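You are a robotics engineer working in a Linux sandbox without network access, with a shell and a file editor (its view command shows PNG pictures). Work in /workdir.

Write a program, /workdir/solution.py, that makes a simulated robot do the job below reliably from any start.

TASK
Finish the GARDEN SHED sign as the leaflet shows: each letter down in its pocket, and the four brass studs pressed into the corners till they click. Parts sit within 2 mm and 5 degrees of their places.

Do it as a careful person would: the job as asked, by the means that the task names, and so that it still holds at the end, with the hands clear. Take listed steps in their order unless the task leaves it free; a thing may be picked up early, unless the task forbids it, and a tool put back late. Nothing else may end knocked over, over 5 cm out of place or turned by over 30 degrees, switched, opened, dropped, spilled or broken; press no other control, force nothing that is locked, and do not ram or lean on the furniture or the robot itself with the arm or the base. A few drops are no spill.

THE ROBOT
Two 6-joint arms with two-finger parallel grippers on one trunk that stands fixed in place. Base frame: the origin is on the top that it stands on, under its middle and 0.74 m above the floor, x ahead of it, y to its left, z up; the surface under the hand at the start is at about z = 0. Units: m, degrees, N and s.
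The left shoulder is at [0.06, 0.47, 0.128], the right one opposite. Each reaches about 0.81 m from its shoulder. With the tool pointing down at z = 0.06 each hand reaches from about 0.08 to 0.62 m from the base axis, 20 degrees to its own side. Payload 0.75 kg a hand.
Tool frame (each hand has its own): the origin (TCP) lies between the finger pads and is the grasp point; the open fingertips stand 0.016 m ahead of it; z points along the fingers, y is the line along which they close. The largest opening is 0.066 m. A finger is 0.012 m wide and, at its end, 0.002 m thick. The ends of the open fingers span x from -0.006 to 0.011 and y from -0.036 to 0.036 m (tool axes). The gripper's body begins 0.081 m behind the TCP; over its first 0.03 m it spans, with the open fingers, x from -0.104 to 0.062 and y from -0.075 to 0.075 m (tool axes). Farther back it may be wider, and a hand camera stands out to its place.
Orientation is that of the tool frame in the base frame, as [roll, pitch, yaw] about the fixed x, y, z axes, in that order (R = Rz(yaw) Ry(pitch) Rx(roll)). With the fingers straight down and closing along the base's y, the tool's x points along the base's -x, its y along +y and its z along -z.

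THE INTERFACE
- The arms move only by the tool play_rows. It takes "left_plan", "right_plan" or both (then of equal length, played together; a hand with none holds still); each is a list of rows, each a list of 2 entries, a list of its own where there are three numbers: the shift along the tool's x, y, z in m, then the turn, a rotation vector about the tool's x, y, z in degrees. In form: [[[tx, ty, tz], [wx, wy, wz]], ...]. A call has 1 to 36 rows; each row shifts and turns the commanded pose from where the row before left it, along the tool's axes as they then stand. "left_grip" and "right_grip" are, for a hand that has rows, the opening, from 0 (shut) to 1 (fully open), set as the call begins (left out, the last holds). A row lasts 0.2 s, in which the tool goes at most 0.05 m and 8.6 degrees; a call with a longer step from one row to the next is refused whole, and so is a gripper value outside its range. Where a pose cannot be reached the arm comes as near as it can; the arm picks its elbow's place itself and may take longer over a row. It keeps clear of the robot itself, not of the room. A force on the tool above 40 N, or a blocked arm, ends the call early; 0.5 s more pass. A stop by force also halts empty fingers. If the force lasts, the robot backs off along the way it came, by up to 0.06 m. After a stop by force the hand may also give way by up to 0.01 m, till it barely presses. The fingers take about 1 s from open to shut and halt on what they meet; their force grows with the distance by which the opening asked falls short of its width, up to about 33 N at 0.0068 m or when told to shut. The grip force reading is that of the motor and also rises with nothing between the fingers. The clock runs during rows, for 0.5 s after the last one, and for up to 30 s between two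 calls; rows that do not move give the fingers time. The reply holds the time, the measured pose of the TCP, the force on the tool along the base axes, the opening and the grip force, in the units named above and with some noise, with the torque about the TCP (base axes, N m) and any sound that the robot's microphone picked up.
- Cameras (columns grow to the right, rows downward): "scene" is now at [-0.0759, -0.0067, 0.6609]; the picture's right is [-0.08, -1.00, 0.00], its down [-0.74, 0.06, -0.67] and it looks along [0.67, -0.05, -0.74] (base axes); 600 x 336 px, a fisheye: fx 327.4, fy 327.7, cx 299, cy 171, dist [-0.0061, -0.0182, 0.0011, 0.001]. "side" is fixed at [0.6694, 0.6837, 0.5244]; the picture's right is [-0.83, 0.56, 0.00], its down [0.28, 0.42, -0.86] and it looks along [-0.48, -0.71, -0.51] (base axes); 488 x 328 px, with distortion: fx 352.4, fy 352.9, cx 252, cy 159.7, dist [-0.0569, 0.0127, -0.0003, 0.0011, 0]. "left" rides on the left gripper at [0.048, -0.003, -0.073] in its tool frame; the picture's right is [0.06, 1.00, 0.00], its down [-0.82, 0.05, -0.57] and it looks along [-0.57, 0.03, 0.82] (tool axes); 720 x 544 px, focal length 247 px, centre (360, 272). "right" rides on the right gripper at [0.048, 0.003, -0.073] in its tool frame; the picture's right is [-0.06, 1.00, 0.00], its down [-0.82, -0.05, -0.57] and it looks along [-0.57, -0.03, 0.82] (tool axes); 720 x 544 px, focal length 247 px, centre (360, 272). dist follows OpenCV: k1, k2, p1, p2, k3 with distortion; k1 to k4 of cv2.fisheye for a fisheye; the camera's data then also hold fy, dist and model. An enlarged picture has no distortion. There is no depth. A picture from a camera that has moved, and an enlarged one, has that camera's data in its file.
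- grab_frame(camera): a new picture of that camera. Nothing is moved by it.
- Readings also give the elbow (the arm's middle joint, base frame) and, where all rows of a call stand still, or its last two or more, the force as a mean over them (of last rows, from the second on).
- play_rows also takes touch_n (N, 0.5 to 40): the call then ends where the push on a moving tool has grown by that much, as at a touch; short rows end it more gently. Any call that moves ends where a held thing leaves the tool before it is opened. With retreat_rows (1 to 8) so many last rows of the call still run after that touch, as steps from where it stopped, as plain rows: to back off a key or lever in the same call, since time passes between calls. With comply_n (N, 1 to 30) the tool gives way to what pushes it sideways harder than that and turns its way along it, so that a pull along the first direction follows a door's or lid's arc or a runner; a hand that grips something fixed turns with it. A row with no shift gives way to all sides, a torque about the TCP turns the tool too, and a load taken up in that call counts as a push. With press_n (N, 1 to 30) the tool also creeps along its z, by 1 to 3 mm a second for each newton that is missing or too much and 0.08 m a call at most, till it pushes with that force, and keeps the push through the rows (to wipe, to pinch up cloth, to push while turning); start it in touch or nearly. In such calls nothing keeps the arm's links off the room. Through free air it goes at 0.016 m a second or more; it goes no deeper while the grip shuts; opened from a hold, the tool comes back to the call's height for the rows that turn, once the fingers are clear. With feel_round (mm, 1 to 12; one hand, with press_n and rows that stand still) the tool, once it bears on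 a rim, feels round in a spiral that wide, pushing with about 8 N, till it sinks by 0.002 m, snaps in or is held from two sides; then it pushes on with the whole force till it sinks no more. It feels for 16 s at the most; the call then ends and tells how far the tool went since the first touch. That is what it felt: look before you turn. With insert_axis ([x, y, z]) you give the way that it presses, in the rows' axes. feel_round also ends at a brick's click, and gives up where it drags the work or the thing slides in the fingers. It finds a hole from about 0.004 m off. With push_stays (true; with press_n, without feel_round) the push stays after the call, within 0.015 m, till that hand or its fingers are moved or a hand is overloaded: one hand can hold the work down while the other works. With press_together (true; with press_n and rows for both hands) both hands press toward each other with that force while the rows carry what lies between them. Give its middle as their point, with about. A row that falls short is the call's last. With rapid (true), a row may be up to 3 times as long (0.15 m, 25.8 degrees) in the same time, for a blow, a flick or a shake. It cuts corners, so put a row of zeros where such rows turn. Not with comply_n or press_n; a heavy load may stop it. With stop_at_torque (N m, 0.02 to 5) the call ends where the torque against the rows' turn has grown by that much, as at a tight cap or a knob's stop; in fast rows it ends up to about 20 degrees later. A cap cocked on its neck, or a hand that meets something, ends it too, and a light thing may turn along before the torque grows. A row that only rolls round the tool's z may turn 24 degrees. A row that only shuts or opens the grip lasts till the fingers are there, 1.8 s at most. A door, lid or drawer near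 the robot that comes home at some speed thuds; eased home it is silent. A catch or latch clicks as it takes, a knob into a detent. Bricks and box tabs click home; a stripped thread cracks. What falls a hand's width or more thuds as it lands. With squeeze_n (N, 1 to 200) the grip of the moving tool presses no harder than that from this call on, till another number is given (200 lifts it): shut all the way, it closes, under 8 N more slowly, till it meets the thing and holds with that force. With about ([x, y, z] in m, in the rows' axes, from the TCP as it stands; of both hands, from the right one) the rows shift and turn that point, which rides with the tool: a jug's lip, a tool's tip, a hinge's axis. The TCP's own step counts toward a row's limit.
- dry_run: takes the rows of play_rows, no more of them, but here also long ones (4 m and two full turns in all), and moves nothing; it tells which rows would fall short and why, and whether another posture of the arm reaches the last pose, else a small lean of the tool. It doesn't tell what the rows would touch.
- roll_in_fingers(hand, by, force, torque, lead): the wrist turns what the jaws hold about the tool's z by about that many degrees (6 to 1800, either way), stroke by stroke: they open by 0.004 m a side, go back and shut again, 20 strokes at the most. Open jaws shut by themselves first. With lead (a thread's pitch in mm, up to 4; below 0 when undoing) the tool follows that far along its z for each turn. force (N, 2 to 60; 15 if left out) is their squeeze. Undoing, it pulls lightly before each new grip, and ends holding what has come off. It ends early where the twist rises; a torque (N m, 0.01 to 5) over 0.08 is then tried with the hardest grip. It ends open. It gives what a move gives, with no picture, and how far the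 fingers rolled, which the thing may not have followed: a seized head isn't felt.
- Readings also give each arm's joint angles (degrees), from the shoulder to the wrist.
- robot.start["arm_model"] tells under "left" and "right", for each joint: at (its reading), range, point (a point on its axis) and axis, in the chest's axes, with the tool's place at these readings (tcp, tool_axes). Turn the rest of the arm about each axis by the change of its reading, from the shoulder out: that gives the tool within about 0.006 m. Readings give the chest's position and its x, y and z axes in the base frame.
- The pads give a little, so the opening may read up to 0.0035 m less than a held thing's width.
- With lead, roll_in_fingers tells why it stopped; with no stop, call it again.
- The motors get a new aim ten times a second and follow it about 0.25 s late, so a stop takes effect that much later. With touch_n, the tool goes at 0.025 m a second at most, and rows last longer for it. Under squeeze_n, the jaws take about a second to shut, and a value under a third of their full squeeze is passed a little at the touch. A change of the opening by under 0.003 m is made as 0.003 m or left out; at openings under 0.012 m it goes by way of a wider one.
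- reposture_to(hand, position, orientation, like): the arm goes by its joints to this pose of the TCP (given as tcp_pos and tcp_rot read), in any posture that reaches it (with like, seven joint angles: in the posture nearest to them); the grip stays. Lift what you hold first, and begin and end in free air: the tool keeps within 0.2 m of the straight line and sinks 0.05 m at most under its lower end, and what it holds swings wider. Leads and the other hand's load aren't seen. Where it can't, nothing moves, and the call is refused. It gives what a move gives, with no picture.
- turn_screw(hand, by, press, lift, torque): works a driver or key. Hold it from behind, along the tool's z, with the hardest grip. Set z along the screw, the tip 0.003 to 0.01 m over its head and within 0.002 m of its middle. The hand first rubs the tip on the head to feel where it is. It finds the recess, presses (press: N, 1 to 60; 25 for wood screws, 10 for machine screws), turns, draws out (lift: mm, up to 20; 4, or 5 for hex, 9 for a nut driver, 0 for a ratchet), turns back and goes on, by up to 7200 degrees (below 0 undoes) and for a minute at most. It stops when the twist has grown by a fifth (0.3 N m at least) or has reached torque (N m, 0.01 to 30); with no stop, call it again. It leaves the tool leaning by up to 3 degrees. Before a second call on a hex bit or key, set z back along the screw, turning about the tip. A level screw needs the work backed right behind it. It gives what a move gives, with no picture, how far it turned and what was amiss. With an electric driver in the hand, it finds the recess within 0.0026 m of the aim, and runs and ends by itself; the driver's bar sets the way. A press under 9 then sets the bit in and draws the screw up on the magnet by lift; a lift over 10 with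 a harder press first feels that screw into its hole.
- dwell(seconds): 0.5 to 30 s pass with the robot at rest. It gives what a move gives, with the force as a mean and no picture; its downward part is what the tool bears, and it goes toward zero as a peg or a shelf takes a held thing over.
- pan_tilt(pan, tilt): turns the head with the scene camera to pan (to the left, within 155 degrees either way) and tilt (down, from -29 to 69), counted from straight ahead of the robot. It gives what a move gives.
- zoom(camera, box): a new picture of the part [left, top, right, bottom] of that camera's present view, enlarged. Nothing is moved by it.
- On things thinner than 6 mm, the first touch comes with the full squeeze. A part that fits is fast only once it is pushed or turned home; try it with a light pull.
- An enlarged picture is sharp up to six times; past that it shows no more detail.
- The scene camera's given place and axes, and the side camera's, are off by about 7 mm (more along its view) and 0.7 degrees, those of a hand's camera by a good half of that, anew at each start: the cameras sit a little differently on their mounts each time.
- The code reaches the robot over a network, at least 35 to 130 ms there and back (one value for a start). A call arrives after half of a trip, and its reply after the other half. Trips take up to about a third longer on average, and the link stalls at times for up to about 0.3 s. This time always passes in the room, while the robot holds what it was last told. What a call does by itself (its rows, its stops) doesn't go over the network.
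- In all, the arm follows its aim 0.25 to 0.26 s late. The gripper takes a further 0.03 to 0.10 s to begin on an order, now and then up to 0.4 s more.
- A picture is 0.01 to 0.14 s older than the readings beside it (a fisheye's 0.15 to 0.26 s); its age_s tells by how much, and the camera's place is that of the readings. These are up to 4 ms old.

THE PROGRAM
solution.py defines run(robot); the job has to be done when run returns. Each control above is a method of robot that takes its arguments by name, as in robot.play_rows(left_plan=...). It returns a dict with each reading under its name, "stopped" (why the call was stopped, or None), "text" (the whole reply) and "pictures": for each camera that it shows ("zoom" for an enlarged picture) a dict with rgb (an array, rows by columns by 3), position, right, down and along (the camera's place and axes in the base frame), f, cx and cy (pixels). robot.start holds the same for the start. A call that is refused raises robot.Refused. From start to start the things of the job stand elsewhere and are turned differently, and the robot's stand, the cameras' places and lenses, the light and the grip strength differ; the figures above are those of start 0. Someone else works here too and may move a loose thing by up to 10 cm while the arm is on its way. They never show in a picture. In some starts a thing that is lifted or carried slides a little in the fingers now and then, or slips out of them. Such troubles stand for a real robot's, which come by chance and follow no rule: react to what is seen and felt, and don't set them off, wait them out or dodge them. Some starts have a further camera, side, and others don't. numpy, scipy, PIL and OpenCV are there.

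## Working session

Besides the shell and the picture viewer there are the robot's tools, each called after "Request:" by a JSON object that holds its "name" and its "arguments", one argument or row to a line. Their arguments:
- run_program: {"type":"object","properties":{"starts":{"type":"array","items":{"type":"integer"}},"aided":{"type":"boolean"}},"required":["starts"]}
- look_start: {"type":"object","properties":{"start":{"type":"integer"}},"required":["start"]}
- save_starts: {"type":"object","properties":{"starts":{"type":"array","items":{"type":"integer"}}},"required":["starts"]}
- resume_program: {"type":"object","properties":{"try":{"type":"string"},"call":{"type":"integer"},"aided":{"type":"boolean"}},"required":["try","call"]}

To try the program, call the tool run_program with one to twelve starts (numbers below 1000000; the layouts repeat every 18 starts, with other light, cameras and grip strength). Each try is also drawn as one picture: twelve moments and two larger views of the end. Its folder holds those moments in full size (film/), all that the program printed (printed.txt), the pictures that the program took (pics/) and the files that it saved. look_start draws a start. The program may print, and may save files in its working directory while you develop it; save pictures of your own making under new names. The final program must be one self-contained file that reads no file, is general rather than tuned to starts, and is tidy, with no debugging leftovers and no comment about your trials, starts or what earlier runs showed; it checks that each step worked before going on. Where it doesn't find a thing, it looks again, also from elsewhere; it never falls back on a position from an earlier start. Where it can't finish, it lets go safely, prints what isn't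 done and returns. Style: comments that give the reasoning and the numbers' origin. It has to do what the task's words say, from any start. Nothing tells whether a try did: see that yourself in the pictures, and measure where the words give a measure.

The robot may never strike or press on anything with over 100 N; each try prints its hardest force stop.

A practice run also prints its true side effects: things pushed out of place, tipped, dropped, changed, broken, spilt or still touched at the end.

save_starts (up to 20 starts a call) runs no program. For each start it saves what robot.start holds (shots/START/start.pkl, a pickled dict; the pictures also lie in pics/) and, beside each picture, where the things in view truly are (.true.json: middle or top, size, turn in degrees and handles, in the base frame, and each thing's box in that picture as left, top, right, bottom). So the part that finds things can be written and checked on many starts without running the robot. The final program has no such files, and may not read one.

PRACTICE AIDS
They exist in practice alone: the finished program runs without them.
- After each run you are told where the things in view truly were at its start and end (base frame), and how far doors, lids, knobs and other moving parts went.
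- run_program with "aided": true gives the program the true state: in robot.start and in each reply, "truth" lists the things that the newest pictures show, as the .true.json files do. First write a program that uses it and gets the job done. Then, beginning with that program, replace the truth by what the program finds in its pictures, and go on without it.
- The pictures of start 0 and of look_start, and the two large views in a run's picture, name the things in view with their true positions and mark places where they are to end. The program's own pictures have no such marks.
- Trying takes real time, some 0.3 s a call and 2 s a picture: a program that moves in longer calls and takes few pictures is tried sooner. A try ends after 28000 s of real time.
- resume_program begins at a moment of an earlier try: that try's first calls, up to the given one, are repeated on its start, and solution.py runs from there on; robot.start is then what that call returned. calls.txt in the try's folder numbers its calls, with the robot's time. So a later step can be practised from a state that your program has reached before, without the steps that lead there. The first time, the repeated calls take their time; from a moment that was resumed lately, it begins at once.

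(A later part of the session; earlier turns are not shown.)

```bash
cd /workdir && wc -l src/*.py && cat src/a_base.py src/b_shapes.py src/c_vision.py
```

```text
   91 src/a_base.py
  214 src/b_shapes.py
  228 src/c_vision.py
  138 src/d_recognise.py
  209 src/e_scene.py
  203 src/f_arm.py
  196 src/g_plan.py
  249 src/h_hand.py
  227 src/i_job.py
 1755 total
"""Finish the GARDEN SHED sign: ten letters into their pockets, then four studs into the corners.

Lengths are in mm and angles in degrees throughout; poses are 4x4 matrices.
"""
import re

import cv2
import numpy as np
from scipy.optimize import least_squares
from scipy.spatial.transform import Rotation

X, Y, Z = 0, 1, 2


class Trouble(Exception):
    """A step did not work; the job looks again and tries anew."""


# ---------------------------------------------------------------- geometry

def turn(axis, degrees):
    """Pose(s) turned about a coordinate axis."""
    a = np.radians(degrees)
    i, j = (axis + 1) % 3, (axis + 2) % 3
    pose = np.zeros(np.shape(a) + (4, 4)) + np.eye(4)
    pose[..., i, i] = pose[..., j, j] = np.cos(a)
    pose[..., j, i] = np.sin(a)
    pose[..., i, j] = -np.sin(a)
    return pose


def shift(x=0.0, y=0.0, z=0.0):
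    pose = np.eye(4)
    pose[:3, 3] = x, y, z
    return pose


def frame(axes, origin):
    pose = shift(*origin)
    pose[:3, :3] = axes
    return pose


inv = np.linalg.inv


def carry(pose, points):
    """Points of a frame, given in the frame that holds its pose."""
    return np.asarray(points) @ pose[:3, :3].T + pose[:3, 3]


def nudge(pose, step):
    """The pose shifted by step[:3] and turned about its own origin by step[3:], in outer axes."""
    spin = Rotation.from_rotvec(step[3:], degrees=True).as_matrix()
    return frame(spin @ pose[:3, :3], pose[:3, 3] + step[:3])


def gap(start, end):
    """The step that nudges start onto end."""
    spin = Rotation.from_matrix(end[:3, :3] @ start[:3, :3].T).as_rotvec(degrees=True)
    return np.r_[end[:3, 3] - start[:3, 3], spin]


def length(vectors):
    return np.linalg.norm(vectors, axis=-1)


def unit(vectors):
    return vectors / (length(vectors)[..., None] + 1e-12)


def tilt_of(pose):
    """Angle of a frame's z axis from straight up."""
    return np.degrees(np.arccos(np.clip(pose[..., 2, 2], -1, 1)))


def heading(vector):
    return np.degrees(np.arctan2(vector[..., 1], vector[..., 0]))


def aligned(start, end):
    """The smallest turn that takes one direction into another."""
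    axis = np.cross(start, end)
    angle = np.arctan2(length(axis), np.dot(start, end))
    return frame(Rotation.from_rotvec(unit(axis + [1e-9, 0, 0]) * angle).as_matrix(), (0, 0, 0))


# Tool pointing down and closing along the base's y.
DOWN = turn(Y, 180)


# ---------------------------------------------------------------- shapes

def cap_triangles(loops):
    """Triangles that fill flat outlines (holes included), cut into strips at every corner's y."""
    a = np.vstack(loops)
    b = np.vstack([np.roll(loop, -1, 0) for loop in loops])
    levels = np.unique(a[:, Y].round(6))
    triangles = []
    for low, high in zip(levels, levels[1:]):
        cut = (a[:, Y] - (low + high) / 2) * (b[:, Y] - (low + high) / 2) < 0
        slope = (b - a)[cut] / (b - a)[cut, Y, None]
        p, q = (a[cut] + slope * (y - a[cut, Y, None]) for y in (low, high))
        order = np.argsort(p[:, X] + q[:, X])
        for i, j in zip(order[::2], order[1::2]):
            triangles += [(p[i], p[j], q[j]), (p[i], q[j], q[i])]
    return np.array(triangles)


def along(starts, ends, spacing):
    """Evenly spread points on line pieces, with the index of the piece of each."""
    counts = np.diff(np.round(np.cumsum(length(ends - starts)) / spacing), prepend=0).astype(int)
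    index = np.repeat(np.arange(len(counts)), counts)
    share = np.concatenate([(np.arange(n) + 0.5) / max(n, 1) for n in counts])
    return starts[index] + share[:, None] * (ends - starts)[index], index


class Solid:
    """A body made of walls between level rings; each wall is an array [ring, corner, xyz].

    Rings run anticlockwise (clockwise round a hole) and are listed from the bottom up.
    """

    def __init__(self, walls, spacing):
        walls = [np.asarray(wall, float) for wall in walls]
        triangles = [cap_triangles([wall[end] for wall in walls]) for end in (0, -1)]
        lines = []
        for wall in walls:
            ahead = np.roll(wall, -1, 1)
            normal = unit(np.cross(ahead[1:] - wall[:-1], wall[1:] - ahead[:-1]))
            up = np.zeros_like(wall[:1]) + [0, 0, 1]
            capped = np.concatenate([-up, normal, up])
            lines += [(wall, ahead, capped[:-1], capped[1:]),
                      (wall[:-1], wall[1:], np.roll(normal, 1, 1), normal)]
            triangles += [np.stack([wall[:-1], ahead[:-1], ahead[1:]], 2).reshape(-1, 3, 3),
                          np.stack([wall[:-1], ahead[1:], wall[1:]], 2).reshape(-1, 3, 3)]
        starts, ends, one, other = (np.vstack([line[k].reshape(-1, 3) for line in lines]) for k in range(4))
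        self.points, index = along(starts, ends, spacing)
        self.tangents = unit(ends - starts)[index]
        self.faces = np.stack([one, other])[:, index]
        # A fold of over 40 degrees shows as an edge even where it is not on the outline.
        self.sharp = (one * other).sum(1)[index] < np.cos(np.radians(40))
        triangles = np.vstack(triangles)
        sides = triangles[:, 1:] - triangles[:, :1]
        self.triangles = triangles[length(np.cross(sides[:, 0], sides[:, 1])) > 1e-6]
        self.corners = np.vstack([wall.reshape(-1, 3) for wall in walls])
        self.radius = length(self.corners).max()
        self.middle = (self.corners.max(0) + self.corners.min(0)) / 2
        self.half = np.ptp(self.corners, axis=0) / 2

    def hides(self, points, eye):
        """Which points lie behind the body as seen from the eye (all in the body's frame)."""
        rays = self.triangles - eye
        rays = rays[np.linalg.det(rays) < -1e-3] if len(rays) > 200 else rays[abs(np.linalg.det(rays)) > 1e-3]
        shares = inv(rays.transpose(0, 2, 1)) @ (points - eye).T
        beyond = 1 + 0.2 / length(points - eye)
        return ((shares.min(1) > 1e-7) & (shares.sum(1) > beyond)).any(0)

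    def edges(self, eye):
        """Points and directions of the edges seen from the eye, and their colour cues (none)."""
        front = ((eye - self.points) * self.faces).sum(2) > 0
        seen = np.flatnonzero((front[0] != front[1]) | (self.sharp & front[0]))
        seen = seen[~self.hides(self.points[seen], eye)]
        return self.points[seen], self.tangents[seen], np.zeros((len(seen), 3))


def prism(loops, bottom, top, spacing):
    return Solid([[np.c_[loop, np.full(len(loop), z)] for z in (bottom, top)] for loop in loops], spacing)


def circle(radius, corners=24):
    a = np.arange(corners) * 2 * np.pi / corners
    return radius * np.c_[np.cos(a), np.sin(a)]


def rectangle(half_x, half_y):
    return np.array([(-1, -1), (1, -1), (1, 1), (-1, 1)]) * [half_x, half_y]


def block(half_x, half_y, bottom, top):
    return prism([rectangle(half_x, half_y)], bottom, top, 6.0)


def clearance(points, placed, far=40.0, table=True):
    """Distance of points, up to far, from the table and from the boxes round placed solids."""
    flat = np.ascontiguousarray(points.reshape(-1, 3).T)
    room = np.minimum(flat[Z], far) if table else np.full(flat.shape[1], float(far))
    low, high = flat.min(1), flat.max(1)
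    for solid, pose in placed:
        middle, extent = carry(pose, solid.middle), abs(pose[:3, :3]) @ solid.half + far
        if (middle + extent > low).all() and (middle - extent < high).all():
            near = np.flatnonzero(flat[Z] < middle[Z] + extent[Z])
            for axis in (X, Y):
                near = near[abs(flat[axis, near] - middle[axis]) < extent[axis]]
            out = abs(pose[:3, :3].T @ (flat[:, near] - middle[:, None])) - solid.half[:, None]
            room[near] = np.minimum(room[near], np.linalg.norm(out.clip(0), axis=0) + np.minimum(out.max(0), 0))
    return room.reshape(points.shape[:-1])


def underside(name, pose):
    """How far a part turned like this reaches below its origin."""
    return -(pose[..., 2, :3] @ SHAPES[name].corners.T).min(-1)


# Letters are 34 x 46 x 18 with strokes 9 wide; outlines as measured in close pictures.
OUTLINES = {
    'A': [[(0, 0), (9, 0), (9, 13), (25, 13), (25, 0), (34, 0), (34, 36), (24, 46), (10, 46), (0, 36)],
          [(9, 22), (9, 33), (13, 37), (21, 37), (25, 33), (25, 22)]],
    'D': [[(0, 0), (24, 0), (34, 10), (34, 36), (24, 46), (0, 46)],
          [(9, 9), (9, 37), (21, 37), (25, 33), (25, 13), (21, 9)]],
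    'E': [[(0, 0), (34, 0), (34, 9), (9, 9), (9, 18.5), (27, 18.5), (27, 27.5), (9, 27.5), (9, 37),
           (34, 37), (34, 46), (0, 46)]],
    'G': [[(7, 0), (27, 0), (34, 7), (34, 26), (17, 26), (17, 18), (25, 18), (25, 9), (9, 9), (9, 37),
           (34, 37), (34, 42), (30, 46), (7, 46), (0, 39), (0, 7)]],
    'H': [[(0, 0), (9, 0), (9, 18.5), (25, 18.5), (25, 0), (34, 0), (34, 46), (25, 46), (25, 27.5),
           (9, 27.5), (9, 46), (0, 46)]],
    'N': [[(0, 0), (9, 0), (9, 29), (25, 0), (34, 0), (34, 46), (25, 46), (25, 17), (9, 46), (0, 46)]],
    'R': [[(0, 0), (9, 0), (9, 17), (16, 17), (24, 0), (34, 0), (26, 18), (34, 24), (34, 39), (27, 46), (0, 46)],
          [(9, 26), (9, 37), (25, 37), (25, 26)]],
    'S': [[(4, 0), (27, 0), (34, 7), (34, 22), (28.5, 27.5), (9, 27.5), (9, 37), (34, 37), (34, 42), (30, 46),
           (7, 46), (0, 39), (0, 24), (5.5, 18.5), (25, 18.5), (25, 9), (0, 9), (0, 4)]],
}
OUTLINES = {name: [np.subtract(loop, (17.0, 23.0)) for loop in loops] for name, loops in OUTLINES.items()}
# Half turns after which a letter is the same, and those after which it shows its back but looks the same.
SAME = {name: turn(Z, np.array([0, 180] if name in 'HNS' else [0])) for name in OUTLINES}
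FLIPS = {'A': turn(Y, 180), 'H': turn(Y, 180), 'D': turn(X, 180), 'E': turn(X, 180)}
LOOKALIKES = {name: [*same, *(same @ FLIPS[name] if name in FLIPS else [])] for name, same in SAME.items()}
SAME['stud'] = turn(Z, np.arange(0, 360, 10))

# The stud as (radius, height) from the tip of its peg to the top of its dome; its origin is
# the middle of the head's straight part, where the fingers take it.
STUD_PROFILE = [(3, -10.5), (4, -9.5), (4, -4), (9, -4), (9, 3.9), (8.15, 5.8), (6.25, 7.2), (3, 8)]

SHAPES = {name: prism(loops, -9, 9, 2.0) for name, loops in OUTLINES.items()}
SHAPES['stud'] = Solid([[np.c_[circle(r, 32), np.full(32, z)] for r, z in STUD_PROFILE]], 1.0)
BOARD = block(130, 80, -17, 0)

# The plaque's origin is the middle of its top face; x runs along the text, y up the sign.
PLAQUE_TOP, BOARD_TOP = 27.0, 17.0
POCKET_DEPTH, POCKET_PLAY = 7.0, 0.35
POCKETS = [(name, shift(43 * (i - (len(word) - 1) / 2), y))
           for word, y in (('GARDEN', 24), ('SHED', -48)) for i, name in enumerate(word)]
HOLES = [shift(x, y) for y in (52, -74) for x in (-148, 148)]
HOLE_RADIUS = 4.25


class Plaque(Solid):
    """Known by the borders between its green face and what is redder: pockets, holes, gold line."""

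    def __init__(self):
        arch = [(90 * np.cos(a), 72 + 22 * np.sin(a)) for a in np.linspace(0, np.pi, 9)]
        outline = np.array([(-168, -94), (168, -94), (168, 72), *arch, (-168, 72)])
        super().__init__([[np.c_[outline, np.full(len(outline), z)] for z in (-PLAQUE_TOP, 0)]], 4.0)
        lines = []  # start, end, spacing, outward offset; the green lies to the right
        for name, place in POCKETS:
            for loop in OUTLINES[name]:
                lines.append((loop + place[:2, 3], np.roll(loop, -1, 0) + place[:2, 3], 3.0, POCKET_PLAY))
        for place in HOLES:
            loop = circle(HOLE_RADIUS + 0.03) + place[:2, 3]
            lines.append((loop, np.roll(loop, -1, 0), 1.0, 0))
        # The gold line runs 4.0 to 5.9 in from the rim; only its straight stretches are used.
        a = np.array([(-161, -94), (168, -87), (161, 72), (-95, 72), (-168, 65)], float)
        b = np.array([(161, -94), (168, 65), (95, 72), (-161, 72), (-168, -87)], float)
        lines += [(a, b, 3.0, -4.0), (b, a, 3.0, 5.9)]
        marks, directions = [], []
        for starts, ends, spacing, offset in lines:
            points, index = along(starts, ends, spacing)
            tangents = unit(ends - starts)[index]
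            marks.append(points + offset * tangents[:, ::-1] * [1, -1])
            directions.append(tangents)
        self.marks, self.directions = (np.pad(np.vstack(v), ((0, 0), (0, 1))) for v in (marks, directions))

    def edges(self, eye):
        return self.marks, self.directions, np.zeros_like(self.marks) + [-2.0, 2.0, 0]


PLAQUE = Plaque()
# Its body and its arch, as things to keep clear of.
PLAQUE_BLOCKS = [(block(168, 83, -PLAQUE_TOP, 0), shift(y=-11)), (block(80, 11, -PLAQUE_TOP, 0), shift(y=83))]
# Where each part ends, in the plaque's frame, and how deep it is in by then.
PLACES = ([(name, place @ shift(z=9 - POCKET_DEPTH)) for name, place in POCKETS]
          + [('stud', place @ shift(z=4)) for place in HOLES])
DEPTHS = {name: POCKET_DEPTH for name in OUTLINES} | {'stud': 6.5}


def finger(side, rings, spacing):
    """One finger (side +1 or -1) from rings of (z, x from, x to, inner y, outer y), fingers shut."""
    wall = [[(x0, y0, z), (x1, y0, z), (x1, y1, z), (x0, y1, z)] for z, x0, x1, y0, y1 in rings]
    return Solid([np.array(wall)[:, ::side] * [1, side, 1]], spacing)


# Fingers in the tool frame, measured in the hand cameras' pictures: the wedge at the end exactly,
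# the whole finger with 1 mm to spare, as something that hides what lies behind it.
TIP_Z, TIP_X = 16.0, 3.3
TIP_RINGS = [(-20, -14.65, 15.35, 3.6, 18.1), (TIP_Z, -1.7, 8.3, 0, 1.5)]
FINGER_RINGS = [(-70, -34, 34, 6, 30), (-44, -24.5, 33, 5, 30), (-36, -21.5, 19.5, 4.4, 26.5),
                (TIP_Z + 1, -2.2, 9, -0.8, 2)]
TIPS = {side: finger(side, TIP_RINGS, 1.0) for side in (1, -1)}
FINGERS = {side: finger(side, FINGER_RINGS, 4.0) for side in (1, -1)}
WIDEST = 66.0


def jaws(shapes, opening, tool=np.eye(4)):
    return [(solid, tool @ shift(y=side * opening / 2)) for side, solid in shapes.items()]


# ---------------------------------------------------------------- fitting shapes to pictures

# Relative changes of red, green and blue -> brightness and two colour differences. Colour counts
# double, because shadows change the brightness alone.
CONTRAST = np.array([[1 / 3, 2, 0], [1 / 3, -2, 2], [1 / 3, 0, -2]], np.float32)
# Relative change per pixel at which an edge counts half; about three times the pictures' grain.
FAINT = 0.03
# A shape that is truly there finds 0.7 to 0.95 of its edges in a picture, a wrong one about 0.5.
GOOD = 0.6


def camera_pose(picture):
    axes = np.array([picture['right'], picture['down'], picture['along']]).T
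    return frame(Rotation.from_matrix(axes).as_matrix(), 1000 * np.array(picture['position']))


class View:
    """A pinhole picture with the pose of its camera (x right, y down, z along the view)."""

    def __init__(self, picture, pose, grey=None):
        self.grey = grey
        self.rgb = np.asarray(picture['rgb'], np.float32)
        self.size = np.array(self.rgb.shape[1::-1])
        self.f = float(picture['f'])
        self.centre = np.array([picture['cx'], picture['cy']]) - 0.5
        self.pose = pose
        self.levels = {}

    @property
    def eye(self):
        return self.pose[:3, 3]

    def local(self, points):
        return (np.asarray(points) - self.eye) @ self.pose[:3, :3]

    def project(self, points):
        v = self.local(points)
        return self.f * v[..., :2] / np.maximum(v[..., 2:], 1.0) + self.centre

    def shows(self, points, margin=4):
        uv = self.project(points)
        return (self.local(points)[..., Z] > 20) & ((uv > margin) & (uv < self.size - 1 - margin)).all(-1)

    def scale(self, point):
        """Pixels per mm at a point."""
        return self.f / max(self.local(point)[Z], 20.0)

    def point_at(self, pixels, height):
        """Where pixels' rays meet a level plane."""
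        rays = (pixels - self.centre) / self.f @ self.pose[:3, :2].T + self.pose[:3, 2]
        return self.eye + rays * (height - self.eye[Z]) / np.minimum(rays[..., 2:], -1e-3)

    def colours_at(self, points, hidden=()):
        """The colours at those of some points that the picture shows."""
        u, v = self.project(points[self.shows(points)]).astype(int).T
        return self.rgb[v, u][shadow(self, hidden)[v, u] == 0]

    def tints(self):
        """Brightness, redness and yellowness of each pixel, against the table's grey."""
        if 'tints' not in self.levels:
            logs = np.log((cv2.GaussianBlur(self.rgb, (0, 0), 0.9) + 8) / (self.grey + 8))
            self.levels['tints'] = (logs @ CONTRAST * [1, 0.5, 0.5]).astype(np.float32)
        return self.levels['tints']

    def slopes(self, level):
        """Relative change of each colour along the columns and rows, at 1 / 2**level size."""
        if level not in self.levels:
            image = self.rgb
            for _ in range(level):
                image = cv2.pyrDown(image)
            base = cv2.GaussianBlur(image, (0, 0), 5) + 12
            image = cv2.GaussianBlur(image, (0, 0), 0.7)
            self.levels[level] = [cv2.Sobel(image, -1, *order, scale=1 / 8) / base for order in ((1, 0), (0, 1))]
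        return self.levels[level]

    def strength(self, pixels, normals, cues, level):
        """How strong an edge with these normals is at pixels [point, try, uv].

        A point with a cue answers only to that change of colour along its normal.
        """
        where = (pixels / 2 ** level).astype(np.float32)
        du, dv = (cv2.remap(slope, where, None, cv2.INTER_LINEAR) for slope in self.slopes(level))
        nu, nv = normals.astype(np.float32).T[:, :, None, None]
        across, lengthwise = du * nu + dv * nv, dv * nu - du * nv
        cued = (across * cues[:, None].astype(np.float32)).sum(2)
        plain = length(across @ CONTRAST)
        return np.maximum(np.where(cues.any(1)[:, None], cued, plain) - 0.6 * length(lengthwise @ CONTRAST), 0)


def paint(mask, triangles, value):
    for triangle in np.round(16 * np.clip(triangles, -1e4, 1e4)).astype(np.int32):
        cv2.fillConvexPoly(mask, triangle, value, shift=4)
    return mask


def shadow(view, placed):
    """Mask of the pixels that placed solids cover."""
    mask = np.zeros(view.rgb.shape[:2], np.uint8)
    for solid, pose in placed:
        triangles = carry(pose, solid.triangles)
        paint(mask, view.project(triangles[(view.local(triangles)[..., Z] > 5).all(1)]), 1)
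    return mask


def mosaic(tiles, pose):
    """One view made of enlarged pictures that were all taken from the same pose."""
    f = max(tile['f'] for tile in tiles)
    corners = np.array([(np.array([(0, 0), tile['rgb'].shape[1::-1]]) - (tile['cx'], tile['cy'])) * f / tile['f']
                        for tile in tiles])
    centre = -corners[:, 0].min(0)
    width, height = (corners[:, 1].max(0) + centre).astype(int)
    rgb = np.zeros((height, width, 3), np.uint8)
    for tile, corner in zip(tiles, corners[:, 0]):
        k = f / tile['f']
        cv2.warpAffine(np.ascontiguousarray(tile['rgb'], np.uint8), np.c_[k * np.eye(2), corner + centre + (k - 1) / 2],
                       (width, height), rgb, cv2.INTER_LINEAR, cv2.BORDER_TRANSPARENT)
    return View({'rgb': rgb, 'f': f, 'cx': centre[0], 'cy': centre[1]}, pose)


class Outline:
    """The edges that a group of solids shows in one view, kept in the group's frame."""

    def __init__(self, view, pieces, pose, blockers=(), most=500):
        eye = carry(inv(pose), view.eye)
        found = []
        for solid, place in pieces:
            points, tangents, cues = solid.edges(carry(inv(place), eye))
            found.append((carry(place, points), tangents @ place[:3, :3].T, cues))
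        points, tangents, cues = (np.vstack(part) for part in zip(*found))
        world = carry(pose, points)
        keep = np.flatnonzero(view.shows(world))
        others = [(solid, pose @ place) for solid, place in pieces] if len(pieces) > 1 else []
        for solid, place in [*blockers, *others]:
            rays = unit(world[keep] - view.eye)
            near = length(np.cross(rays, place[:3, 3] - view.eye)) < solid.radius
            if near.any():
                back = inv(place)
                near[near] = solid.hides(carry(back, world[keep[near]]), carry(back, view.eye))
                keep = keep[~near]
        self.share = len(keep) / max(len(points), 1)
        keep = keep[np.linspace(0, len(keep) - 1, min(most, len(keep))).astype(int)]
        self.view, self.points, self.tangents, self.cues = view, points[keep], tangents[keep], cues[keep]

    def __len__(self):
        return len(self.points)

    def drawn(self, pose):
        """World points, their pixels and the picture normals (to the right of the tangents)."""
        world = carry(pose, self.points)
        pixels = self.view.project(world)
        run = unit(self.view.project(world + 0.1 * self.tangents @ pose[:3, :3].T) - pixels)
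        return world, pixels, run[:, ::-1] * [-1, 1]

    def measure(self, pose, spread):
        """Per point: pixels to the picture's edge nearby, trust in it (0..1), and its Jacobian."""
        view = self.view
        world, pixels, normals = self.drawn(pose)
        level = int(np.clip(np.log2(spread / 1.2), 0, 3))
        reach = int(2.5 * spread / 2 ** level) + 2
        steps = np.arange(-reach, reach + 1.0) * 2 ** level
        s = view.strength(pixels[:, None] + steps[:, None] * normals[:, None], normals, self.cues, level)
        before, middle, after = s[:, :-2], s[:, 1:-1], s[:, 2:]
        peak = (middle > before) & (middle >= after)
        offsets = steps[1:-1] + 2 ** level * peak * 0.5 * (after - before) / np.maximum(2 * middle - before - after, 1e-9)
        weights = peak * middle ** 2 / (middle ** 2 + FAINT ** 2) * np.exp(-0.5 * (offsets / spread) ** 2)
        total = weights.sum(1)
        push = np.c_[view.f * normals, -((pixels - view.centre) * normals).sum(1)]
        push = push / view.local(world)[:, 2:] @ view.pose[:3, :3].T
        jacobian = np.c_[push, np.radians(np.cross(world - pose[:3, 3], push))]
        return (weights * offsets).sum(1) / (total + 1e-9), np.minimum(total, 1), jacobian


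class Fit:
    """Pose at which a group of solids lies best on the edges of some views.

    pieces: (solid, pose in the group's frame); blockers: (solid, world pose) that may hide them;
    doubt: how far the guess may be off along and about the world's axes; slack: how far (mm) the
    edges may be from where they are drawn at first.
    """

    def __init__(self, views, pieces, guess, doubt, slack, blockers=(), start=None):
        self.pose = guess if start is None else start
        prior = np.diag(1 / np.square(doubt, dtype=float)) if np.ndim(doubt) == 1 else inv(doubt)
        self.score, self.count, self.share, self.cover = 0.0, 0, 0.0, inv(prior)
        scales = [view.scale(self.pose[:3, 3]) if pieces[0][0].radius < 100 else
                  view.f / abs(view.eye[Z] - self.pose[2, 3]) for view in views]
        while True:
            outlines = [Outline(view, pieces, self.pose, blockers) for view in views]
            used = [(o, max(slack * k, 0.9)) for o, k in zip(outlines, scales) if len(o) > 5]
            if not used:
                return
            for _ in range(3):
                normal, pull, trusts = prior.copy(), prior @ gap(self.pose, guess), []
                for outline, spread in used:
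                    offsets, trust, jacobian = outline.measure(self.pose, spread)
                    # Neighbouring points err together, so about four of them count as one.
                    weighted = jacobian.T * (trust / (trust + 0.2) / (4 * spread ** 2))
                    normal += weighted @ jacobian
                    pull += weighted @ offsets
                    trusts.append(trust)
                self.pose = nudge(self.pose, np.linalg.solve(normal, pull))
            if slack <= 0.25 or slack * max(scales) <= 0.9:
                break
            slack = max(slack * 0.6, 0.25)
        self.outlines, self.trusts = [o for o, _ in used], trusts
        trust = np.concatenate(trusts)
        self.score, self.count, self.cover = trust.mean(), len(trust), inv(normal)
        self.share = max(o.share for o in outlines)


def slide(view, pieces, guess, reach, blockers=(), grain=1.5):
    """The guess moved across the view, by up to reach, to where its edges find most support."""
    outline = Outline(view, pieces, guess, blockers, most=150)
    if len(outline) < 6:
        return guess, 0.0
    world, pixels, normals = outline.drawn(guess)
    scale = view.scale(world.mean(0))
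    level = int(np.clip(np.round(np.log2(grain * scale / 1.5)), 0, 3))
    steps = np.arange(-reach, reach + 0.01, max(grain, reach / 20))
    moves = np.stack(np.meshgrid(steps, steps), -1).reshape(-1, 2)
    moves = moves[length(moves) <= reach + 0.01]
    nearness = view.f / view.local(world)[:, Z]
    s = view.strength(pixels[:, None] + moves * nearness[:, None, None], normals, outline.cues, level)
    support = (s / (s + 2 * FAINT)).mean(0) * (1 - 0.15 * (length(moves) / reach) ** 2)
    best = support.argmax()
    return shift(*view.pose[:3, :2] @ moves[best]) @ guess, support[best]
```

```bash
cd /workdir && cat src/d_recognise.py src/e_scene.py
```

```text
# ---------------------------------------------------------------- telling what a thing is

# Each stuff as ranges of brightness, redness (red over green) and yellowness (green over blue),
# all as logarithms relative to the table's grey, so that light and colour cast drop out.
STUFFS = {
    'cream': [(-0.9, 9), (-0.04, 0.19), (0.09, 0.35)],
    'paper': [(0.1, 9), (-0.03, 0.12), (0.03, 0.2)],
    'wood': [(-1.2, 9), (0.13, 0.4), (0.33, 0.62)],
    'brass': [(-2.2, 9), (0.05, 0.7), (0.72, 9)],
    'green': [(-2, 9), (-9, -0.1), (0.08, 9)],
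    'blue': [(-2, 9), (-9, -0.12), (-9, -0.08)],
}


def stuff(view, name):
    """Mask of the pixels that have a stuff's colour."""
    low, high = np.array(STUFFS[name]).T
    mask = cv2.inRange(view.tints(), low, high) > 0
    if name in ('cream', 'paper'):
        # Where the picture is burnt out, these two show no tint any more.
        mask |= (view.rgb[..., 0] > 238) & (view.rgb[..., 2] > 200)
    return mask.astype(np.uint8)


def disc(radius):
    return cv2.getStructuringElement(cv2.MORPH_ELLIPSE, (2 * int(radius) + 1,) * 2)


class Gallery:
    """Small drawings of every letter from 200 directions (14 degrees apart), to match a view with.

    A drawing has three layers: the silhouette, and the edges as the cosine and sine of twice their
    direction, so that edges which cross cancel and edges which run together add up.
    """
    CELL, CELLS, PLAY = 2.5, 28, 3

    def __init__(self):
        height = np.linspace(-1, 1, 200)
        around = np.arange(200) * np.pi * (3 - 5 ** 0.5)
        directions = np.c_[np.sqrt(1 - height ** 2)[:, None] * np.c_[np.cos(around), np.sin(around)], height]
        self.turns = [aligned(direction, [0, 0, -1]) for direction in directions]
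        drawings = np.array([self.draw(SHAPES[name], spin) for name in OUTLINES for spin in self.turns])
        self.drawings = unit(drawings.reshape(len(drawings), -1))

    def draw(self, solid, spin):
        size = int(self.CELL * self.CELLS)
        points, tangents, _ = solid.edges(-1e4 * spin[2, :3])
        u, v = np.round(carry(spin, points)[:, :2] + (size - 1) / 2).astype(int).T
        run = carry(spin, tangents) @ [1, 1j, 0]
        edges = np.zeros((size, size), complex)
        np.add.at(edges, (v, u), 2 * run ** 2 / (abs(run) + 1e-6))
        fill = paint(np.zeros((size, size), np.float32), carry(spin, solid.triangles)[..., :2] + (size - 1) / 2, 1)
        layers = np.dstack([0.35 * (fill - cv2.GaussianBlur(fill, (0, 0), 4)), edges.real, edges.imag])
        return cv2.resize(cv2.GaussianBlur(layers.astype(np.float32), (0, 0), 1.2), (self.CELLS,) * 2,
                          interpolation=cv2.INTER_AREA)

    def guesses(self, view, point, cream):
        """For each letter its likeliest poses near a point, as (match, name, pose), best first."""
        # Look straight at the point, 1 mm to a pixel.
        ray = view.local(point)
        aim = aligned([0, 0, 1], unit(ray))
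        mm = np.arange(-50, 50.5)
        grid = np.dstack([*np.meshgrid(mm, mm), np.zeros((101, 101))])
        pixels = view.project(point + grid @ (view.pose @ aim)[:3, :3].T).astype(np.float32)
        image = cv2.GaussianBlur(np.dstack([view.rgb, cream.astype(np.float32)]), (0, 0), 0.35 * view.scale(point))
        patch = cv2.remap(image, pixels, None, cv2.INTER_LINEAR, borderMode=cv2.BORDER_REPLICATE)
        logs = np.log(patch[..., :3] + 12) @ CONTRAST
        slopes = cv2.Sobel(logs, -1, 1, 0, scale=1 / 8) + 1j * cv2.Sobel(logs, -1, 0, 1, scale=1 / 8)
        edges = -(slopes ** 2).sum(2)
        edges *= (cv2.dilate(patch[..., 3], disc(2)) + 0.2) / (abs(edges) + (2 * FAINT) ** 2)
        layers = cv2.GaussianBlur(np.dstack([2 * patch[..., 3], edges.real, edges.imag]).astype(np.float32), (0, 0), 1.2)

        size = self.CELLS + 2 * self.PLAY
        moves = np.argwhere(disc(self.PLAY))
        rolls = np.arange(0, 360, 10)
        windows = []
        for roll in rolls:
            axes = self.CELL * turn(Z, roll)[:2, :2]
            turned = cv2.warpAffine(layers, np.c_[axes, 50 - axes.sum(1) * (size - 1) / 2], (size, size),
                                    flags=cv2.INTER_LINEAR | cv2.WARP_INVERSE_MAP)
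            turned[..., 1:] = turned[..., 1:] @ turn(Z, 2 * roll)[:2, :2]
            windows += [turned[v:v + self.CELLS, u:u + self.CELLS].ravel() for u, v in moves]
        matches = (self.drawings @ np.array(windows).T).reshape(len(OUTLINES), len(self.turns), len(rolls), -1)
        found = []
        for name, match in zip(OUTLINES, matches):
            best = match.max(2)
            kept = []
            for way, roll in zip(*np.unravel_index(np.argsort(-best, None)[:150], best.shape)):
                move = self.CELL * (moves[match[way, roll].argmax()] - self.PLAY)
                pose = view.pose @ shift(*ray) @ aim @ turn(Z, rolls[roll]) @ shift(*move) @ self.turns[way]
                if len(kept) < 4 and all(length(gap(other, pose @ same)[3:]) > 25
                                         for other in kept for same in LOOKALIKES[name]):
                    kept.append(pose)
                    found.append((best[way, roll], name, pose))
        return sorted(found, key=lambda guess: -guess[0])


def alone(name):
    return [(SHAPES[name], np.eye(4))]


def colour_of(view, name):
    """Mask of a part's colour, without the thin seams where two other colours blend."""
    return cv2.morphologyEx(stuff(view, 'brass' if name == 'stud' else 'cream'), cv2.MORPH_OPEN, disc(2))


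def merit(view, name, fit, colour):
    """How well a fit explains a view: edges found against edges missed, and outline against colour."""
    inside = shadow(view, [(SHAPES[name], fit.pose)])
    rim = cv2.dilate(inside, disc(4 * view.scale(fit.pose[:3, 3]))) - inside
    # Brass mirrors its surroundings along its outline, so colour that is missing there says little.
    wrong = (rim & colour).sum() + (inside > colour).sum() * (0.3 if name == 'stud' else 1)
    return (fit.score - 0.6) * fit.count / 100 - 2 * wrong / max(inside.sum(), 1)


def which_letter(gallery, view, point, names, blockers, colour):
    """Fits of the named letters near a point, as (merit, name, fit), best first."""
    guesses = [guess for guess in gallery.guesses(view, point, colour) if guess[1] in names]
    fits = [(name, Fit([view], alone(name), pose, [6, 6, 6, 12, 12, 12], 2.5, blockers))
            for match, name, pose in guesses[:12] if match >= 0.7 * guesses[0][0]]
    return sorted(((merit(view, name, fit, colour), name, fit) for name, fit in fits), key=lambda found: -found[0])


# A stud comes to rest upright, on its dome, on peg and rim (48 degrees by its profile) or on its side.
STUD_RESTS = [np.eye(4), turn(Y, 180)] + [turn(Z, way) @ turn(Y, tilt) for tilt in (48, 90) for way in range(0, 360, 30)]


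def stud_fits(view, point, blockers):
    """For each way that a stud rests, its fit near a point and that fit's merit."""
    colour = colour_of(view, 'stud')
    found = []
    for rest in STUD_RESTS:
        guess = shift(*point) @ rest
        start = slide(view, alone('stud'), guess, 3.5, blockers, grain=0.7)[0]
        fit = Fit([view], alone('stud'), guess, [4, 4, 4, 1, 1, 15], 0.8, blockers, start)
        found.append((merit(view, 'stud', fit, colour), fit))
    return found


# ---------------------------------------------------------------- what lies where

# The stretch of the table that the arms can work on, as a chart with 2 mm cells.
CELL = 2.0
CHART = np.dstack(np.meshgrid(np.arange(50, 680, CELL), np.arange(-620, 504, CELL), indexing='ij'))
# The mast of the head camera with its foot, and the arms' pedestals.
ROBOT = [(block(95, 75, 0, 700), shift(-85))] + [(block(95, 95, 0, 170), shift(60, y)) for y in (470, -470)]


def chart(view, mask, height):
    """A view's mask laid out on the table, as if all in it were at one height."""
    points = np.dstack([CHART, np.full(CHART.shape[:2], height)])
    return cv2.remap(mask, view.project(points).astype(np.float32), None, cv2.INTER_NEAREST) * view.shows(points)


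def patches(view, name, height, least):
    """The chart's points in each patch of a stuff that is over least mm² large, largest first."""
    mask = cv2.morphologyEx(chart(view, stuff(view, name), height), cv2.MORPH_OPEN, disc(1))
    count, labels, stats, _ = cv2.connectedComponentsWithStats(cv2.morphologyEx(mask, cv2.MORPH_CLOSE, disc(2)))
    areas = stats[:, cv2.CC_STAT_AREA] * CELL ** 2
    return [CHART[labels == k] for k in sorted(range(1, count), key=lambda k: -areas[k]) if areas[k] > least]


def footprint(points, height):
    """Pose (x along the longer side) and half sizes of the smallest rectangle round points."""
    (x, y), sides, angle = cv2.minAreaRect(points.astype(np.float32))
    return shift(x, y, height) @ turn(Z, angle + 90 * (sides[0] < sides[1])), np.sort(sides)[::-1] / 2


def blobs(view, mask, height, width, least):
    """Points where a mask is dense over about this width, densest first."""
    density = cv2.GaussianBlur(chart(view, mask, height).astype(np.float32), (0, 0), width / 4 / CELL)
    peaks = (density > least) & (density >= cv2.dilate(density, disc(width / 2 / CELL)))
    points = []
    for point in CHART[peaks][np.argsort(-density[peaks])]:
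        if all(length(point - other[:2]) > width / 2 for other in points):
            points.append(np.r_[point, height])
    return points


def levelled(pose, height=None):
    """The pose laid level, with its heading kept."""
    x, y, z = pose[:3, 3]
    return shift(x, y, z if height is None else height) @ turn(Z, heading(pose[:3, 0]))


class Part:
    """A loose letter or stud; it is sure once it is beyond doubt what it is and how it lies."""

    def __init__(self, name, pose, sure=False):
        self.name, self.pose, self.sure = name, pose, sure

    @property
    def point(self):
        return self.pose[:3, 3]


class Scene:
    """The things on the table, as last seen."""

    def __init__(self, robot):
        self.robot = robot
        self.gallery = Gallery()
        self.eye = None  # pose of the head camera
        self.plaque = None
        self.boards, self.bystanders = [], []
        self.parts = []
        self.filled = set()  # indices of PLACES

    def seated(self, but=None):
        """The parts in the plaque, in its frame."""
        return [(SHAPES[PLACES[k][0]], PLACES[k][1]) for k in self.filled if k != but]

    def supports(self):
        return self.boards + [(solid, self.plaque @ place) for solid, place in PLAQUE_BLOCKS + self.seated()]

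    def loose(self, but=None):
        return [(SHAPES[part.name], part.pose) for part in self.parts if part is not but]

    def solids(self, but=None):
        return self.supports() + self.loose(but) + self.bystanders + ROBOT

    def wanted(self):
        return [name for k, (name, _) in enumerate(PLACES) if k not in self.filled]

    def bare(self, room, but=None):
        """Points of the table with this much room all round."""
        points = np.array([(x, y, 0) for x in range(100, 550, 15) for y in range(-390, 391, 15)])
        return points[clearance(points + [0, 0, 8], self.solids(but), room, table=False) >= room]

    def overview(self):
        """Enlarged pictures of the head camera, joined into one view of the whole chart."""
        whole = self.robot.grab_frame(camera='scene')['pictures']['scene']
        size = np.array(whole['rgb'].shape[1::-1])
        tiles = []
        for y in (340, -340, 0):
            # In a fisheye the distance from the picture's centre goes with the angle off its axis.
            ray = carry(inv(camera_pose(whole)), [290, y, 0])
            middle = [whole['cx'], whole['cy']] + whole['f'] * unit(ray[:2]) * np.arctan2(length(ray[:2]), ray[Z])
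            half = whole['f'] * np.array([0.25, 0.31])
            box = np.r_[np.maximum(middle - half, 0), np.minimum(middle + half, size)].round()
            tiles.append(self.robot.zoom(camera='scene', box=box.tolist())['pictures']['zoom'])
        return mosaic(tiles, camera_pose(whole) if self.eye is None else self.eye)

    def survey(self, view):
        """Bring everything up to date from the head camera's view."""
        view.grey = np.median(view.colours_at(np.array([(x, y, 0) for x in (100, 130) for y in range(-320, 321, 20)])), 0)
        self.find_plaque(view)
        self.find_furniture(view)
        for k in sorted(self.filled):
            name, place = PLACES[k]
            inside = shadow(view, [(SHAPES[name], self.plaque @ place)])
            if (inside & colour_of(view, name)).sum() < 0.4 * inside.sum():
                self.filled.remove(k)
        self.parts = [part for part in self.parts if part.name == 'stud' or self.still_there(view, part)]
        self.find_parts(view)

    def find_plaque(self, view):
        green = patches(view, 'green', PLAQUE_TOP, 15000)
        if not green:
            raise Trouble('the plaque is not in sight')
        pieces = [(PLAQUE, np.eye(4))] + self.seated()
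        rough = footprint(green[0], PLAQUE_TOP)[0]
        tilt = 2 if self.eye is None else 0.1
        fits = [Fit([view], pieces, guess, [15, 15, 8 * tilt, tilt, tilt, 3], 3.5,
                    start=slide(view, pieces, guess, 22, grain=2)[0])
                for guess in rough @ turn(Z, np.array([0, -2.5, 2.5, 180, 177.5, 182.5]))]
        best = max(fits, key=lambda fit: fit.score)
        if best.score < 0.5:
            raise Trouble('the plaque is not plain to see')
        self.plaque = levelled(best.pose, PLAQUE_TOP)
        if self.eye is None:
            # The camera's given pose is a little off; the plaque lies level at a known height.
            self.eye = view.pose = self.plaque @ inv(best.pose) @ view.pose

    def find_furniture(self, view):
        self.boards, self.bystanders = [], []
        for points in patches(view, 'wood', BOARD_TOP, 15000):
            guess = footprint(points, BOARD_TOP)[0]
            fit = Fit([view], [(BOARD, np.eye(4))], guess, [8, 8, 0.01, 0.01, 0.01, 2], 6, self.loose())
            self.boards.append((BOARD, fit.pose))
        for points in patches(view, 'blue', 15, 2000):
            # Cloth, with folds up to 30 high; strips follow its outline better than one box.
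            for strip in np.array_split(points, 8):
                self.bystanders.append((block(*np.ptp(strip, axis=0) / 2 + 1, 0, 30),
                                        shift(*(strip.min(0) + strip.max(0)) / 2)))
        for points in patches(view, 'paper', 0, 12000)[:1]:
            # The leaflet, 420 wide and 330 tall, leans back by 36 degrees from its foot.
            foot = np.median([points[points[:, Y] == y, X].min() for y in np.unique(points[:, Y])])
            middle = np.percentile(points[abs(points[:, X] - foot - 25) < 15, Y], [2, 98]).mean()
            self.bystanders.append((block(6, 215, -5, 335), shift(foot, middle) @ turn(Y, 36)))

    def blockers(self, but=None):
        """What may hide a loose part."""
        return self.supports() + self.loose(but)

    def still_there(self, view, part):
        fit = Fit([view], alone(part.name), part.pose, [4, 4, 1, 2, 2, 3], 2.5, self.blockers(part))
        return fit.score > GOOD and length(gap(part.pose, fit.pose)) < 6

    def rest(self, name, pose, eye):
        """A pose moved along the line of sight to where the part touches what it lies on."""
        steps = unit(pose[:3, 3] - eye) * np.arange(-35, 35, 0.25)[:, None]
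        points = carry(pose, SHAPES[name].points) + steps[:, None]
        misfit = abs(clearance(points, self.supports()).min(1)) + 0.04 * length(steps)
        if tilt_of(pose) > 15:
            # What leans or stands most likely has its foot on the table.
            misfit += np.minimum(abs(points[..., Z].min(1)), 3)
        return shift(*steps[misfit.argmin()]) @ pose

    def letter_from(self, view, name, fit):
        """The pose of a fitted letter: on its support, and with its front the likelier way."""
        pose = fit.pose
        if name in FLIPS:
            # A letter that stands on its side has slid off a board and turned its front away from it.
            away = unit(np.diff([clearance(carry(pose, [[0, 0, z]]) * [1, 1, 0] + [0, 0, 8], self.boards, 80, False)[0]
                                 for z in (-9, 9)]))[0]
            if pose[2, 2] + 0.15 * away < 0:
                pose = pose @ FLIPS[name]
        return self.rest(name, levelled(pose) if tilt_of(pose) < 7 else pose, view.eye)

    def strangers(self, view, name, hidden=(), but=None):
        """Where a view shows a part's colour that no known thing accounts for."""
        known = self.loose(but) + [(solid, self.plaque @ place) for solid, place in self.seated()] + self.bystanders
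        margin = 4 * view.f / view.eye[Z]
        colour = colour_of(view, name) & (1 - cv2.dilate(shadow(view, [*known, *hidden]), disc(margin)))
        return blobs(view, colour, 12, 18, 0.42) if name == 'stud' else blobs(view, colour, 24, 44, 0.3)

    def find_parts(self, view, hidden=()):
        """Add the parts in a view that aren't known yet."""
        names = set(self.wanted()) - {'stud'}
        tried = []
        while names:
            # Letters that lie close together make one blob; each one found uncovers the next.
            points = [point for point in self.strangers(view, 'A', hidden)
                      if all(length(point - other) > 8 for other in tried)]
            if not points or len(tried) > 24:
                break
            tried.append(points[0])
            found = which_letter(self.gallery, view, points[0], names, [*self.blockers(), *hidden], colour_of(view, 'A'))
            if found and found[0][2].score > 0.45:
                best, name, fit = found[0]
                pose = self.letter_from(view, name, fit)
                rival = max([other[0] for other in found if other[1] != name], default=-9)
                if all(length(part.point - pose[:3, 3]) > 17 for part in self.parts):
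                    self.parts.append(Part(name, pose, tilt_of(pose) < 1 and fit.score > GOOD and best > rival + 0.15))
        self.parts += [Part('stud', shift(*point)) for point in self.strangers(view, 'stud', hidden)]
```

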